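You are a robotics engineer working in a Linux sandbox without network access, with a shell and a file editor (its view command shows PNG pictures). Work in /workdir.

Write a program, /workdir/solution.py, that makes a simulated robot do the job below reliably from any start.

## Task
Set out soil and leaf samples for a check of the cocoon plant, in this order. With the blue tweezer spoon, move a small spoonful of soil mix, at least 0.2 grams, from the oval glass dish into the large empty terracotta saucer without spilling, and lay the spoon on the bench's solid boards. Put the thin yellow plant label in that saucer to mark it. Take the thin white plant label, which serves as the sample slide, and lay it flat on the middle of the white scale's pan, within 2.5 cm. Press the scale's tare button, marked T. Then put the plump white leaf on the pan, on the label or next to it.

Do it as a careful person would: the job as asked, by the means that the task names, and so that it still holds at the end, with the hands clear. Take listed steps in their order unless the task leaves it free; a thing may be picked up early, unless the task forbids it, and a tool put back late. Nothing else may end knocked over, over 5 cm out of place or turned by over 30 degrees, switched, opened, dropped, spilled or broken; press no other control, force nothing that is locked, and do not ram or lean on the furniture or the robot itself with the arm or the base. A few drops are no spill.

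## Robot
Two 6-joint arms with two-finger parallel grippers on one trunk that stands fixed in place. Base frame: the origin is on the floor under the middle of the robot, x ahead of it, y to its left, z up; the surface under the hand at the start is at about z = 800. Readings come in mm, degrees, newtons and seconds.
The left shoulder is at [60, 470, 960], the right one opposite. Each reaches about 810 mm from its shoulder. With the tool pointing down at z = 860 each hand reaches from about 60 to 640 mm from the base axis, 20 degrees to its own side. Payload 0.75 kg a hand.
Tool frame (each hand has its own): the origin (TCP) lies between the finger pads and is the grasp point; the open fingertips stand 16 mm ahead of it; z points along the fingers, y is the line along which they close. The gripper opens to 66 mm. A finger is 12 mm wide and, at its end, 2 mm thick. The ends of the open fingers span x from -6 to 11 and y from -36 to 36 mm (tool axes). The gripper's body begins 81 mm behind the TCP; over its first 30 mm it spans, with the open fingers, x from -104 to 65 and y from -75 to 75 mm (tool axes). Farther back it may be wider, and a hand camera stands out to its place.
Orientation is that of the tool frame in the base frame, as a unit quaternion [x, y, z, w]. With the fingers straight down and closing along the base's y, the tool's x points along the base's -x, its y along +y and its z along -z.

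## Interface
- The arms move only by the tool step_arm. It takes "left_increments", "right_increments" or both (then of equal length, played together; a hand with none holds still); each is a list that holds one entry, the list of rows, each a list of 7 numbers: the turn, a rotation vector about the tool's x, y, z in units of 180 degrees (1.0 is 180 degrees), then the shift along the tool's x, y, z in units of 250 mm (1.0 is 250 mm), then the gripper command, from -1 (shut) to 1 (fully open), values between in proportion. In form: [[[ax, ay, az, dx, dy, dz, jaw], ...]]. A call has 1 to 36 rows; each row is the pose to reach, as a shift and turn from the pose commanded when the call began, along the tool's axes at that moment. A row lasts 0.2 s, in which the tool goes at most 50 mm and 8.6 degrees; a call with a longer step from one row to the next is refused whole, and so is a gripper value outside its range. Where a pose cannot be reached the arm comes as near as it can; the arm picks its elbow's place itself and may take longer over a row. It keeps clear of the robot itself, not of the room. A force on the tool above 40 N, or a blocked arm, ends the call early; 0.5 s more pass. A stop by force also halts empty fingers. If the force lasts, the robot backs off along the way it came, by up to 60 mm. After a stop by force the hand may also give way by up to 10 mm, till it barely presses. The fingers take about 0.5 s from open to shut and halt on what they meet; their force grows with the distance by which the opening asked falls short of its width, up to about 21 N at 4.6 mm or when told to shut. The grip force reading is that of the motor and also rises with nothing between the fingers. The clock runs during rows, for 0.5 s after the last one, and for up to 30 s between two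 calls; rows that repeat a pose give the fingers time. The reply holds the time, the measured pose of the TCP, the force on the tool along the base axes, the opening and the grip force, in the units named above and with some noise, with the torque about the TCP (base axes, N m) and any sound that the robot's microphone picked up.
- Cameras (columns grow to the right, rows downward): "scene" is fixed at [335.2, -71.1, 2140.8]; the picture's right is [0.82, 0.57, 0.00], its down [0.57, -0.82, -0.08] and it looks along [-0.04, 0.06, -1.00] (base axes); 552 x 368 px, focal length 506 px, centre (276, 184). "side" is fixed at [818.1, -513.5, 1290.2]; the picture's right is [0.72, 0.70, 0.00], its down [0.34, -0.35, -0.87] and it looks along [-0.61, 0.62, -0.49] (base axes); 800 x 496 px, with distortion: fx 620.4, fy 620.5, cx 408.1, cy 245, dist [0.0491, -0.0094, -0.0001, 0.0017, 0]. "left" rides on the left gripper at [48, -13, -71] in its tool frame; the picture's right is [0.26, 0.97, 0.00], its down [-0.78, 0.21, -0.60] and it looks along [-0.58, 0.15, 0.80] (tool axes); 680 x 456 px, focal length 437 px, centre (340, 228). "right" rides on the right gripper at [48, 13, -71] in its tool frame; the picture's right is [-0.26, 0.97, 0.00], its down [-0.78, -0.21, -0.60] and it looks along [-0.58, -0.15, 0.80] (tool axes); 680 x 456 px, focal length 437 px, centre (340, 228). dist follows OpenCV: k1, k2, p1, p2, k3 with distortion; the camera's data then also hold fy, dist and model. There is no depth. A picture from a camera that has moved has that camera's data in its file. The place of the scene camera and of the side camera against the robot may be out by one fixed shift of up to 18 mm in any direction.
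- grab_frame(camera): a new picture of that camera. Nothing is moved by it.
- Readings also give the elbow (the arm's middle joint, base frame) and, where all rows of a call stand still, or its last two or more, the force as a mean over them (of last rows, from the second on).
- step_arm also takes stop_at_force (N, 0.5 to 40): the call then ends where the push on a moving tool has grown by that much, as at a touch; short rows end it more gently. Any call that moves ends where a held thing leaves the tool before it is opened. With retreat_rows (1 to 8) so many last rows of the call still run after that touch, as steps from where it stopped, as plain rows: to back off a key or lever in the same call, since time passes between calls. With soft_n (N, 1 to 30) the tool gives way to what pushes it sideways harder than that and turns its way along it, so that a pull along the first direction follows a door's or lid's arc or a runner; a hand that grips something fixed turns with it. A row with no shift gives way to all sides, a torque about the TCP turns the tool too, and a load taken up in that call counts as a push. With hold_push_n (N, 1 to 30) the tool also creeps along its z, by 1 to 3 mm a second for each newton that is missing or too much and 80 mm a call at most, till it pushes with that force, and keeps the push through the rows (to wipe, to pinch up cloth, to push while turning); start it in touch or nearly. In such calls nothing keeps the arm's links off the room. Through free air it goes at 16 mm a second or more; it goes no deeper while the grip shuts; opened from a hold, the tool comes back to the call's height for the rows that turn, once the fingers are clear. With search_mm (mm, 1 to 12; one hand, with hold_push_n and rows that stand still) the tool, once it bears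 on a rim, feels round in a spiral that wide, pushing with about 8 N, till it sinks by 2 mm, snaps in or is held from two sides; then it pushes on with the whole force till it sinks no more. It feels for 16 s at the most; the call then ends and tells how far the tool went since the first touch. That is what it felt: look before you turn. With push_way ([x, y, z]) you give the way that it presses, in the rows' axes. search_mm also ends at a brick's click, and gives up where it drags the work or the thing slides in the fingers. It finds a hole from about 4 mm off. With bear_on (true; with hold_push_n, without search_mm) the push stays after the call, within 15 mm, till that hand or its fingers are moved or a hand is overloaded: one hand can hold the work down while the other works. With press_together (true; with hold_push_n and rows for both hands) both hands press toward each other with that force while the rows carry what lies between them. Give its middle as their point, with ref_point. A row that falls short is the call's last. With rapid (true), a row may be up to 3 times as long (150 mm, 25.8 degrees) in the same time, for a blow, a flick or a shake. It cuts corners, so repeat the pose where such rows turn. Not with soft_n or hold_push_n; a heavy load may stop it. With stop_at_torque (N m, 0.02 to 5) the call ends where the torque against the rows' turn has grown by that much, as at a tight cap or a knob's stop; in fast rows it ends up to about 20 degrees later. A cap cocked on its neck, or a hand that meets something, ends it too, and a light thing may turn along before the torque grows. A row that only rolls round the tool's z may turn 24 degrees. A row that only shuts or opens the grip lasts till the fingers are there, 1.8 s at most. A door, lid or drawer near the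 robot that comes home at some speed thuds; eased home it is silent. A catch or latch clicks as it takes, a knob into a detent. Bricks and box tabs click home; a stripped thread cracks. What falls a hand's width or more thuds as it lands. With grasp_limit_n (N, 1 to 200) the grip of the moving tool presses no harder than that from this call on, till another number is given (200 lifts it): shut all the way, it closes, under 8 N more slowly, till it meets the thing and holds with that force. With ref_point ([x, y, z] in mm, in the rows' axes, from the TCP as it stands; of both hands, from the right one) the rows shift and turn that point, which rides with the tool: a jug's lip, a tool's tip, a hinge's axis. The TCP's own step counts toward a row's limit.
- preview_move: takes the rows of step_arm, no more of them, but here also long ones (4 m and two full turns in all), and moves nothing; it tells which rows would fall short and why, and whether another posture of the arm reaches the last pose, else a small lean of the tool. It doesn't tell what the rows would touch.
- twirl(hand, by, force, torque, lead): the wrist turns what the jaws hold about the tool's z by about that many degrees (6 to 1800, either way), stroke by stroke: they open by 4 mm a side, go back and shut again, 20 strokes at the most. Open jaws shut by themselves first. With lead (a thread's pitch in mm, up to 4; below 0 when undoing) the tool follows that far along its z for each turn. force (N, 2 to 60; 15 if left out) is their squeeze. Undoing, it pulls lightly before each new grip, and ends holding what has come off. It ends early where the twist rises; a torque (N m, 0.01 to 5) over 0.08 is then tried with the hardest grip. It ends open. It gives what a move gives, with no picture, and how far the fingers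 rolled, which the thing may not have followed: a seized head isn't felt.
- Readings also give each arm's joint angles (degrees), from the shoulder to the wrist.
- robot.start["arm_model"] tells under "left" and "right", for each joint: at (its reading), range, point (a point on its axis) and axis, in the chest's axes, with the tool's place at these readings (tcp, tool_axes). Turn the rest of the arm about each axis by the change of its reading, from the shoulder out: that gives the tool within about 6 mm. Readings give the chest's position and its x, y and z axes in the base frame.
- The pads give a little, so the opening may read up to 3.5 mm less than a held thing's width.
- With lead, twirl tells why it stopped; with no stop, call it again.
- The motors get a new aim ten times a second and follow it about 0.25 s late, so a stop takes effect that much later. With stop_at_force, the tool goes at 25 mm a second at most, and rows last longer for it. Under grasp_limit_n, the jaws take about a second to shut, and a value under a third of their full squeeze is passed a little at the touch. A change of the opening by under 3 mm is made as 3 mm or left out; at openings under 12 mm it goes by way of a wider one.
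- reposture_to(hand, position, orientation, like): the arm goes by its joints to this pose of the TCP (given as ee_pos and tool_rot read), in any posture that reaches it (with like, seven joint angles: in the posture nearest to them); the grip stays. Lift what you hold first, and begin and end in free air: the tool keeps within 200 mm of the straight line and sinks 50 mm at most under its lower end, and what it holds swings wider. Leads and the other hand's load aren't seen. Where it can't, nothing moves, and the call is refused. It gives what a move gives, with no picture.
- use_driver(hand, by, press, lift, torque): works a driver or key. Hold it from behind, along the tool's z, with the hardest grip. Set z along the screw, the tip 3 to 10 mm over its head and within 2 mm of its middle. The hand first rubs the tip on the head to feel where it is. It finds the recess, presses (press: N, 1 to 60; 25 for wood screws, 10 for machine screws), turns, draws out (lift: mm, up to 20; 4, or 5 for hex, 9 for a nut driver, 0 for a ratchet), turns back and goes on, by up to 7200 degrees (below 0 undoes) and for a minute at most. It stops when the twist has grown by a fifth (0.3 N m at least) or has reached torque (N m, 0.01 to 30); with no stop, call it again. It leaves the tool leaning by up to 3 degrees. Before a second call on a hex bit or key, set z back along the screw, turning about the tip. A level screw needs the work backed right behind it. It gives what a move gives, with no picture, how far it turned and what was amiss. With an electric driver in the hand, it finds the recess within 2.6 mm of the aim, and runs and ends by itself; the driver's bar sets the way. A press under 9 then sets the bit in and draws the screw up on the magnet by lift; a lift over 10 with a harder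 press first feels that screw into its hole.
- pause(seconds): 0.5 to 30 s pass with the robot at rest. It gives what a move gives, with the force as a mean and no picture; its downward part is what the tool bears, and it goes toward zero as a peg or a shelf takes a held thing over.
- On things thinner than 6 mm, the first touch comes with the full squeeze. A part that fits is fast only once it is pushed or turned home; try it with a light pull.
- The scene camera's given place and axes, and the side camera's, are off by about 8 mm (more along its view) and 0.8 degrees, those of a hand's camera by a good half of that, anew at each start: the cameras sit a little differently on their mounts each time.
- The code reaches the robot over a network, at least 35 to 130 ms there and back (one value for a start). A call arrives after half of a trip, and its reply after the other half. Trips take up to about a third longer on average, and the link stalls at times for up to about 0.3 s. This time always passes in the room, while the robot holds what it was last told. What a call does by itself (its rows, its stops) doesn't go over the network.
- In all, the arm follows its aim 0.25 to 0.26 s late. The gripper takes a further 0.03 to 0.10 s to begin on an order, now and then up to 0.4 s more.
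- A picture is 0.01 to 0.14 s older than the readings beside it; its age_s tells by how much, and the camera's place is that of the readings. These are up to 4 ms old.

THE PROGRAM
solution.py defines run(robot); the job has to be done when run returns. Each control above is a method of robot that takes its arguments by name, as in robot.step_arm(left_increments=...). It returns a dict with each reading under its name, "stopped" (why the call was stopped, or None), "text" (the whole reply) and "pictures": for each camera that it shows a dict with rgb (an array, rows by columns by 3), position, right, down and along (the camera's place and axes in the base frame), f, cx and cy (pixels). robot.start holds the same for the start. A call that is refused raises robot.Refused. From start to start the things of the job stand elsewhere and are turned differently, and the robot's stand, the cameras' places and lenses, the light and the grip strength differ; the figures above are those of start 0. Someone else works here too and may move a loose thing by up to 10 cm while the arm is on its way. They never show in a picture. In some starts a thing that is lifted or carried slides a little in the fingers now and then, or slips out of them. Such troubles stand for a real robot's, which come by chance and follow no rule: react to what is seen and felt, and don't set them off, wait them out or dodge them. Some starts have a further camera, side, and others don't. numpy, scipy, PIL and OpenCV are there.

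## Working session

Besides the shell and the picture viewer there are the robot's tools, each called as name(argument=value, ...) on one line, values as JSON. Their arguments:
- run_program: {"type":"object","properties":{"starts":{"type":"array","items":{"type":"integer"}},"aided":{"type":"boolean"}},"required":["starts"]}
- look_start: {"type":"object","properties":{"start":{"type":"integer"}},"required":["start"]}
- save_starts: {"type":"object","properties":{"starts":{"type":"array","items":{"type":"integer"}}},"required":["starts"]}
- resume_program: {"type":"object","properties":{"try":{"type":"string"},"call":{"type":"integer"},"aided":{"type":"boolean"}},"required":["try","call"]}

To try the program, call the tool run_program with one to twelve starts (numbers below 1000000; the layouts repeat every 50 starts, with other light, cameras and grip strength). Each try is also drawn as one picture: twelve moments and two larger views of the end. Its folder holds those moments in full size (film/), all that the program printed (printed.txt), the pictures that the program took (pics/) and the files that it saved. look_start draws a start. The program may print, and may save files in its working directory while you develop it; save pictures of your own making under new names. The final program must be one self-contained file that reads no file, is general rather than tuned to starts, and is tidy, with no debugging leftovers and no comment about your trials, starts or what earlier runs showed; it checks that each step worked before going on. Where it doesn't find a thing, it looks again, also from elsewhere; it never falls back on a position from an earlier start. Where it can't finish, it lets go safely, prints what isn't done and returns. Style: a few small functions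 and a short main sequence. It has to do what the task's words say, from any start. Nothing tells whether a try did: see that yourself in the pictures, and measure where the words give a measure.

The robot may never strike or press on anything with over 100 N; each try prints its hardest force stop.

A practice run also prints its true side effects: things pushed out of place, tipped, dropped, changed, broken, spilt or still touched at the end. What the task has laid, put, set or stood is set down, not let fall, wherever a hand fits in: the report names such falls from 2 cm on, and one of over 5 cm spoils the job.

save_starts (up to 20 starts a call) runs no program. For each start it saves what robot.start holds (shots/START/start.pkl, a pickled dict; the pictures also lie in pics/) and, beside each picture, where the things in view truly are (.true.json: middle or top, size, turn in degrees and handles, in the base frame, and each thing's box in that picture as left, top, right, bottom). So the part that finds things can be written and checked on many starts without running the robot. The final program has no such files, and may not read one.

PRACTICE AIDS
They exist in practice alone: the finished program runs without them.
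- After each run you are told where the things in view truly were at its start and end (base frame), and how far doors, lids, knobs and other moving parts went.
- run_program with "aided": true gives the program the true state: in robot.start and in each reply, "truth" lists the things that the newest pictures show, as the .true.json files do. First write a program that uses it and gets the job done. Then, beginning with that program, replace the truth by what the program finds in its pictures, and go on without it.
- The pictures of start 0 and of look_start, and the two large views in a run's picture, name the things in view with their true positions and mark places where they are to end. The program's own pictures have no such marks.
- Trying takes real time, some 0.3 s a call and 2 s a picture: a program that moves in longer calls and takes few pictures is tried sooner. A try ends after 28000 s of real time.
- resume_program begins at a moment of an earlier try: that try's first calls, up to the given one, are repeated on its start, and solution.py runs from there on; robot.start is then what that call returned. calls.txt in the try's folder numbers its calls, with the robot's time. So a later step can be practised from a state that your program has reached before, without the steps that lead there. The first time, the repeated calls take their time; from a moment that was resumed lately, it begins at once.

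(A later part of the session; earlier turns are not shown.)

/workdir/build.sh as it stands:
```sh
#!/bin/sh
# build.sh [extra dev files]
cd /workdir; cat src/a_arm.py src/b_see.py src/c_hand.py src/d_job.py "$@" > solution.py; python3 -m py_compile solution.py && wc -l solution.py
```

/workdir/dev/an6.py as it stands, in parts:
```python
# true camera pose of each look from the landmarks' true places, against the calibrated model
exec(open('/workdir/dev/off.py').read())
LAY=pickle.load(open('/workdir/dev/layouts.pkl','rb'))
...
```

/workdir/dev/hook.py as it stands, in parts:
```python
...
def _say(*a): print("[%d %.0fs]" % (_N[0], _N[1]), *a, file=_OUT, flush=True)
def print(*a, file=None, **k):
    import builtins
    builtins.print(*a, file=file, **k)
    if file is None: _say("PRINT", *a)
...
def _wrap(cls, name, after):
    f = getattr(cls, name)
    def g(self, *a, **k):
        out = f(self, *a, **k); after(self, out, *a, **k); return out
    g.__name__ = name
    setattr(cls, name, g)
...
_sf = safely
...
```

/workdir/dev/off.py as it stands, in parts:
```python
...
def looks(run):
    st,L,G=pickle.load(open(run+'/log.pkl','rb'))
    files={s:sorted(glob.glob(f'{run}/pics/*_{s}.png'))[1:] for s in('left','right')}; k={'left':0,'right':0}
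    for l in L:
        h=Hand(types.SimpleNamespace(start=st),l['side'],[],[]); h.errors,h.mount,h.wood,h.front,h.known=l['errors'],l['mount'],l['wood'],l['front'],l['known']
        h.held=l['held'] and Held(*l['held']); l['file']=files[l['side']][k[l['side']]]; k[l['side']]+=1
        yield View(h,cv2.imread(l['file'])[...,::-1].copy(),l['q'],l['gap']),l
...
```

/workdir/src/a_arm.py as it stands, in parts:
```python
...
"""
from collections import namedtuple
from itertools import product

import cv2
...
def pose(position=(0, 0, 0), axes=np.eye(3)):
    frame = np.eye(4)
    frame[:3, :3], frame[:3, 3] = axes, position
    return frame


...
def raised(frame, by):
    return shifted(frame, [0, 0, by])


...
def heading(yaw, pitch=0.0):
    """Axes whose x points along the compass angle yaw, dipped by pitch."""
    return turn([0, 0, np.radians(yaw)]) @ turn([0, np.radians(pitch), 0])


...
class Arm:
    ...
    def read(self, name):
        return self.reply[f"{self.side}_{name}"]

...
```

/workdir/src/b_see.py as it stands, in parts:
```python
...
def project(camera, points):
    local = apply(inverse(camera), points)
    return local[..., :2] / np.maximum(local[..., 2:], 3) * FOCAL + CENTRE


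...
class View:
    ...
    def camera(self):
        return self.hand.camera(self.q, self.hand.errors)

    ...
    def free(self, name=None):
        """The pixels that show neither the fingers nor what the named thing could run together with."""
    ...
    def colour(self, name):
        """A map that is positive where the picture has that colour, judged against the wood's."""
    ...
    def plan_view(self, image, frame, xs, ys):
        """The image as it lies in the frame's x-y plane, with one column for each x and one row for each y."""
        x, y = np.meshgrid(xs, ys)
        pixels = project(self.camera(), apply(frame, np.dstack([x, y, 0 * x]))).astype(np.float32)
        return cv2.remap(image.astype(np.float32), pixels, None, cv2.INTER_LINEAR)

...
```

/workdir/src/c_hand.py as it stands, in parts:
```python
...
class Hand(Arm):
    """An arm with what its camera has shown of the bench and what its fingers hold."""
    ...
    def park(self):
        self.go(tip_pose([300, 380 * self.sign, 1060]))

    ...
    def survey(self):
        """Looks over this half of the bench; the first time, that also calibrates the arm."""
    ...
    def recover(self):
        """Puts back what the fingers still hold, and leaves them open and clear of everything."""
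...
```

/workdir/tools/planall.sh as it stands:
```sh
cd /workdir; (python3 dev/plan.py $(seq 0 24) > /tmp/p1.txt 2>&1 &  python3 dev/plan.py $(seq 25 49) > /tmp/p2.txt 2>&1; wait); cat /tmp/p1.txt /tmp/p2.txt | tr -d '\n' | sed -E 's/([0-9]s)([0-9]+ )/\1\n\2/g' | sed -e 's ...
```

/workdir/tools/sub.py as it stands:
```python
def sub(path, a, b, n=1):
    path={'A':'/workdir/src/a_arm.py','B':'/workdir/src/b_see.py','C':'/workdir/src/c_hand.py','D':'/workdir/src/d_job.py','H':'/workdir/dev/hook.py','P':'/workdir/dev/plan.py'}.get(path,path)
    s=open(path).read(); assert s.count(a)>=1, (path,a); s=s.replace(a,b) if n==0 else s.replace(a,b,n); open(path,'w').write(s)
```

View /workdir/view/a.png

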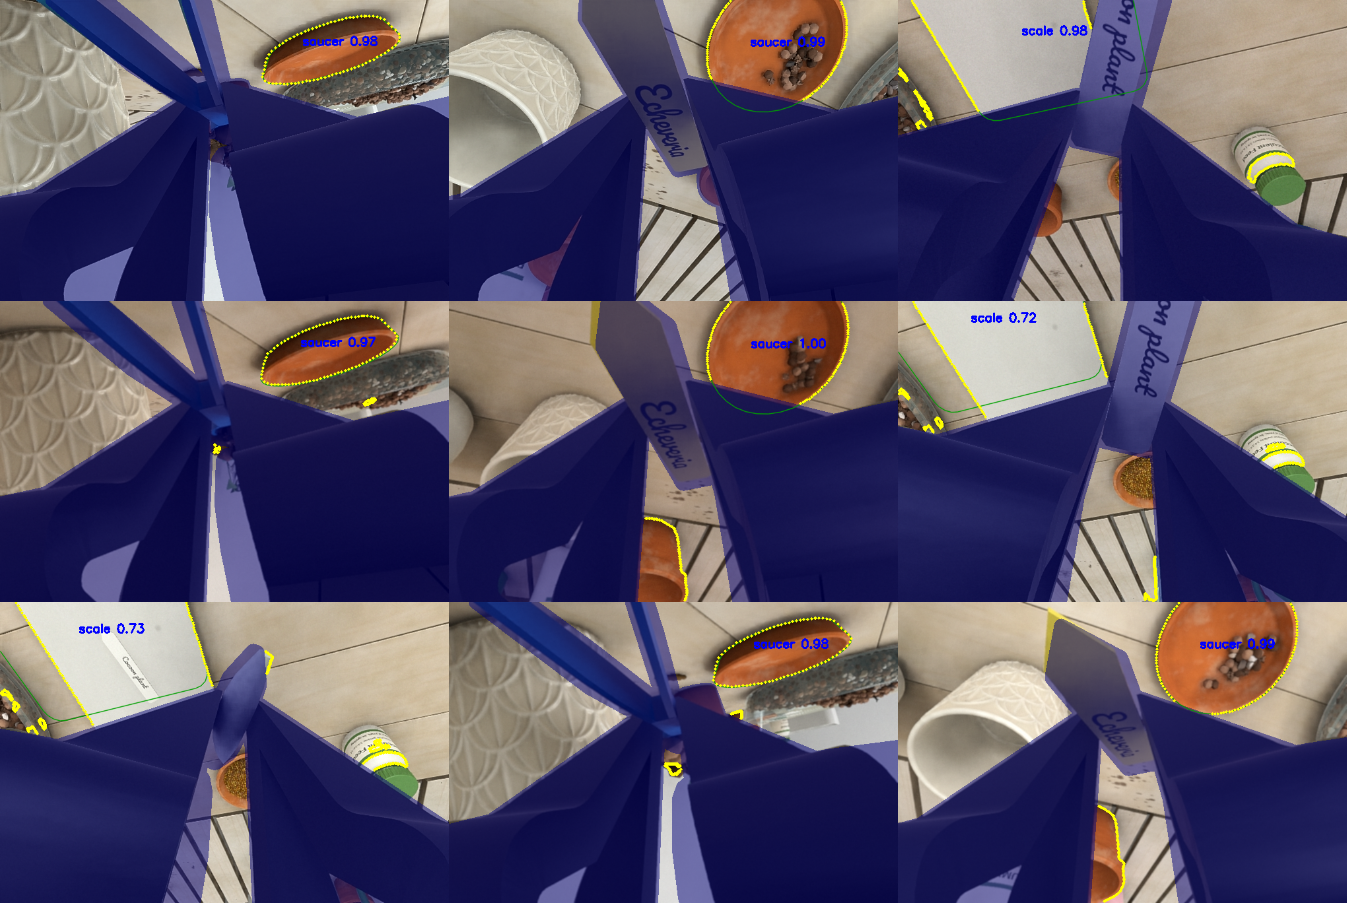

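```bash
cd /workdir && cat > /tmp/a.py <<'E'
exec(open('/workdir/dev/off.py').read())
rows=[]
for run in ('runs/032_start1043','runs/032_start678','runs/032_start992'):
  ims=[]
  for v,l in looks(run):
    if l['side']=='left' and 'button' in l['known'] and not v.held:
        b=l['known']['button']; p=project(v.camera(),b[:3,3]+[0,0,18])
        if np.linalg.norm(p-[340,140])>40: continue
        f=pose(b[:3,3]+[0,0,18],heading(-90)); xs=np.arange(-100,20,.45); ys=np.arange(30,-30,-.45)
        im=np.dstack([v.plan_view(v.rgb[...,c],f,xs,ys) for c in (2,1,0)]).clip(0,255).astype(np.uint8)
        cv2.putText(im,f"{run[-4:]} {l['n']}",(3,14),0,.5,(0,0,255),1); ims.append(im)
  rows.append(np.hstack((ims+[0*ims[0]]*5)[:5]))
cv2.imwrite('view/a.png',np.vstack(rows))
E
python3 /tmp/a.py
```

```text
(no output)
```

View /workdir/view/a.png

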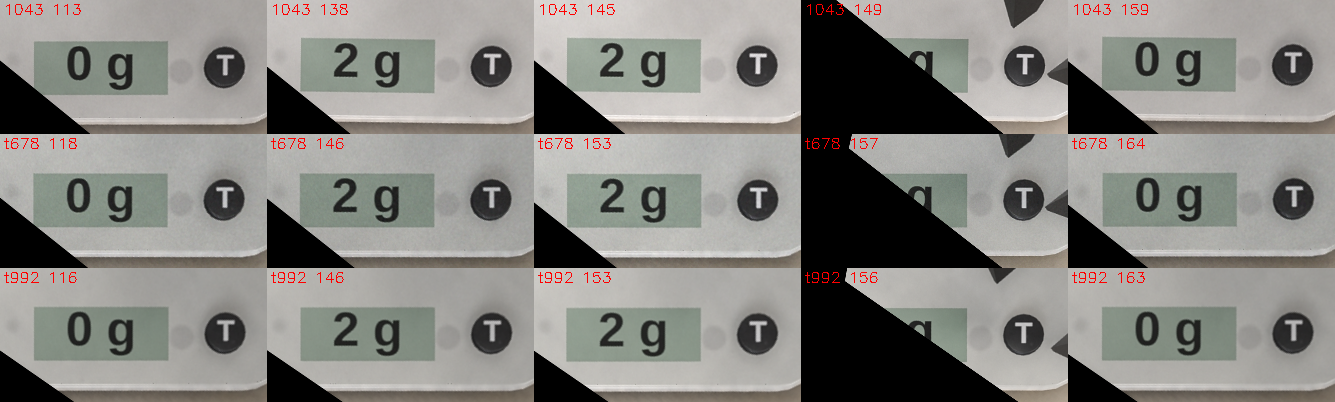

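```bash
cd /workdir && awk 'length>120{print FILENAME":"FNR": "$0}' src/*.py; python3 -m pyflakes --version 2>/dev/null; python3 -m pycodestyle --version 2>/dev/null; grep -n "safely\|attempt" dev/*.py tools/*.py | cut -c1-140
```

```text
src/c_hand.py:25:     housings = [(x, y, z) for x, z in ((-112, -115), (-100, -90), (-65, -100), (48, -64), (65, -80)) for y in (-28, 0, 28)]
src/d_job.py:39:     strokes = {pitch: [(-85, 65, 20), (-35, 28, pitch), (-25, 6, pitch), (15, -depth, pitch), (30, 2 - depth, pitch - 4),
src/d_job.py:136:     yellow = seen.view.plan_view((seen.view.colour("yellow") > 0) & seen.view.free(), raised(seen.frame, 10), span, span)
src/d_job.py:218:         for flip, twist, lean, tilt in product((0, 180), (0, 20, -20, 40, -40, 55, -55), (10, -5, 25, -25, 40, 52), (0, 10, -10, 20, -20)):
dev/hook.py:74:_sf = safely
dev/hook.py:75:def safely(a, h):
dev/plan.py:56:_a=attempt
dev/plan.py:57:def attempt(h,d,step):
dev/x7.py:3:    print(attempt(h, leaf_added, add_leaf)); h.park()
```

```bash
cd /workdir && python3 - <<'E'
exec(open('tools/sub.py').read())
sub('A','from collections import namedtuple\n','from collections import namedtuple\nfrom contextlib import contextmanager, suppress\n')
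sub('C','''    housings = [(x, y, z) for x, z in ((-112, -115), (-100, -90), (-65, -100), (48, -64), (65, -80)) for y in (-28, 0, 28)]
''','''    profile = (-112, -115), (-100, -90), (-65, -100), (48, -64), (65, -80)
    housings = [(x, y, z) for x, z in profile for y in (-28, 0, 28)]
''')
sub('D','''    strokes = {pitch: [(-85, 65, 20), (-35, 28, pitch), (-25, 6, pitch), (15, -depth, pitch), (30, 2 - depth, pitch - 4),
                       (35, 0, 11), (36, 38, -4)] for pitch, depth in zip((30, 24, 19), depths)}
''','''    strokes = {pitch: [(-85, 65, 20), (-35, 28, pitch), (-25, 6, pitch), (15, -depth, pitch),
                       (30, 2 - depth, pitch - 4), (35, 0, 11), (36, 38, -4)]
               for pitch, depth in zip((30, 24, 19), depths)}
''')
sub('D','''    yellow = seen.view.plan_view((seen.view.colour("yellow") > 0) & seen.view.free(), raised(seen.frame, 10), span, span)
''','''    view = seen.view
    yellow = view.plan_view((view.colour("yellow") > 0) & view.free(), raised(seen.frame, 10), span, span)
''')
sub('D','''        for flip, twist, lean, tilt in product((0, 180), (0, 20, -20, 40, -40, 55, -55), (10, -5, 25, -25, 40, 52), (0, 10, -10, 20, -20)):
''','''        twists, leans, tilts = (0, 20, -20, 40, -40, 55, -55), (10, -5, 25, -25, 40, 52), (0, 10, -10, 20, -20)
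        for flip, twist, lean, tilt in product((0, 180), twists, leans, tilts):
''')
s=open('src/d_job.py').read(); i=s.index('def safely(')
s=s[:i]+'''@contextmanager
def safely(hand):
    """On trouble within, says what it was and has the hand put back what it holds and move clear."""
    troubles = Trouble, hand.robot.Refused, ValueError
    try:
        yield
    except troubles as trouble:
        print(f"Trouble: {trouble}")
        for _ in range(3):
            with suppress(*troubles):
                hand.recover()
                break


def attempt(hand, is_done, step):
    """Does a step, a few times if need be, till it is seen to be done."""
    for tries_left in reversed(range(7)):
        with safely(hand):
            if hand.front is None:
                hand.survey()
            if is_done(hand):
                return True
            if tries_left:
                step(hand)
    return False


def run(robot):
    right = Hand(robot, "right", ["saucer", "pot"], ["soil", "spoon", "yellow label"])
    left = Hand(robot, "left", ["scale", "button", "small saucer"], ["pot", "soil", "white label", "leaf"])
    steps = [(right, enough_soil, move_soil, "soil into the saucer"),
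             (right, spoon_put_away, put_spoon_away, "empty spoon onto the boards"),
             (right, saucer_marked, mark_saucer, "yellow label into the saucer"),
             (left, slide_laid, lay_slide, "white label onto the pan"),
             (left, tared, press_tare, "tare"),
             (left, leaf_added, add_leaf, "leaf onto the pan")]
    working = left
    while steps:
        hand, is_done, step, _ = steps[0]
        if hand is not working:
            with safely(working):
                working.park()
            working = hand
        if not attempt(hand, is_done, step):
            break
        steps.pop(0)
    with safely(working):
        working.park()
    print("Not done: " + ", ".join(words for *_, words in steps) if steps else "All done.")
'''
open('src/d_job.py','w').write(s)
sub('H','''_sf = safely
def safely(a, h):
    o = _sf(a, h); _say("==", a.__name__, o); return o
''','''def _told(f):
    def g(h):
        o = f(h); _say("==", f.__name__, o); return o
    g.__name__ = f.__name__; return g
for _n in "enough_soil move_soil spoon_put_away put_spoon_away saucer_marked mark_saucer slide_laid lay_slide tared press_tare leaf_added add_leaf".split():
    globals()[_n] = _told(globals()[_n])
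_wrap(Hand, "recover", lambda h, o: _say("== recover"))
''')
E
sh tools/planall.sh; grep -c . /tmp/p.txt; grep -iE "Not done|Trouble|EXC" /tmp/p.txt; awk '{print $3, $5, $7}' /tmp/p.txt | sort -n | sed -n '1,3p'; ./build.sh dev/hook.py; cat tools/sum.py
```

```text
50
30 24 58
33 21 55
33 24 50
1313 solution.py
# compact digest of dev.txt files: python3 tools/sum.py 029
import sys,glob,re
import numpy as np
for d in sorted(glob.glob('/workdir/runs/%s_*'%sys.argv[1])):
    try: L=open(d+'/dev.txt').read().split('\n')
    except: continue
    out=[];held={}
    for x in L:
        m=re.match(r'\[(\d+) (\d+)s\] +(.*)',x)
        if not m: continue
        n,t,s=m.groups()
        if s.startswith('PRINT') and 'All done' not in s or s.startswith('STOP'): out.append(n+':'+s[:110])
        elif s.startswith('~'): out.append(n+':'+re.sub(r'\.0','',s))
        elif s.startswith('granules'): out.append('g'+s.split()[1])
        elif s.startswith('marks') and s.split()[1]!='0': out.append('m'+re.sub(r'[ .]+',' ',s[6:]))
        elif s.startswith('survey'): out.append('S'+s.split()[1][0])
        elif s.startswith('track'):
            k=re.search(r'm([\d.]+) d([\d.]+)',s)
            if not k or float(k.group(1))<0.78 or float(k.group(2))>(12 if 'soil' in s else 7): out.append(n+':tr '+re.match(r'track ([a-z ]+)',s).group(1)+(k.group(0) if k else 'None'))
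        elif s.startswith('closed in'):
            v=np.array(re.search(r'\[(.*?)\]',s).group(1).split(),float)
            if np.abs(v).max()>3.5: out.append(n+':off'+str(v))
        elif s.startswith('way cost'):
            k=re.match(r'way cost ([\d.]+) room (-?\d+)',s)
            if float(k.group(2))<6: out.append(n+':room'+k.group(2))
        elif s.startswith('grip 0'):
            g=float(s.split()[3])
            if not(g<0.5 or 6<g<7.6 or 9<g<12 or 15.3<g<16.3): out.append(n+':gap%s'%g)
    print(d.split('_start')[1],'(%ss)'%t,'; '.join(out))
```

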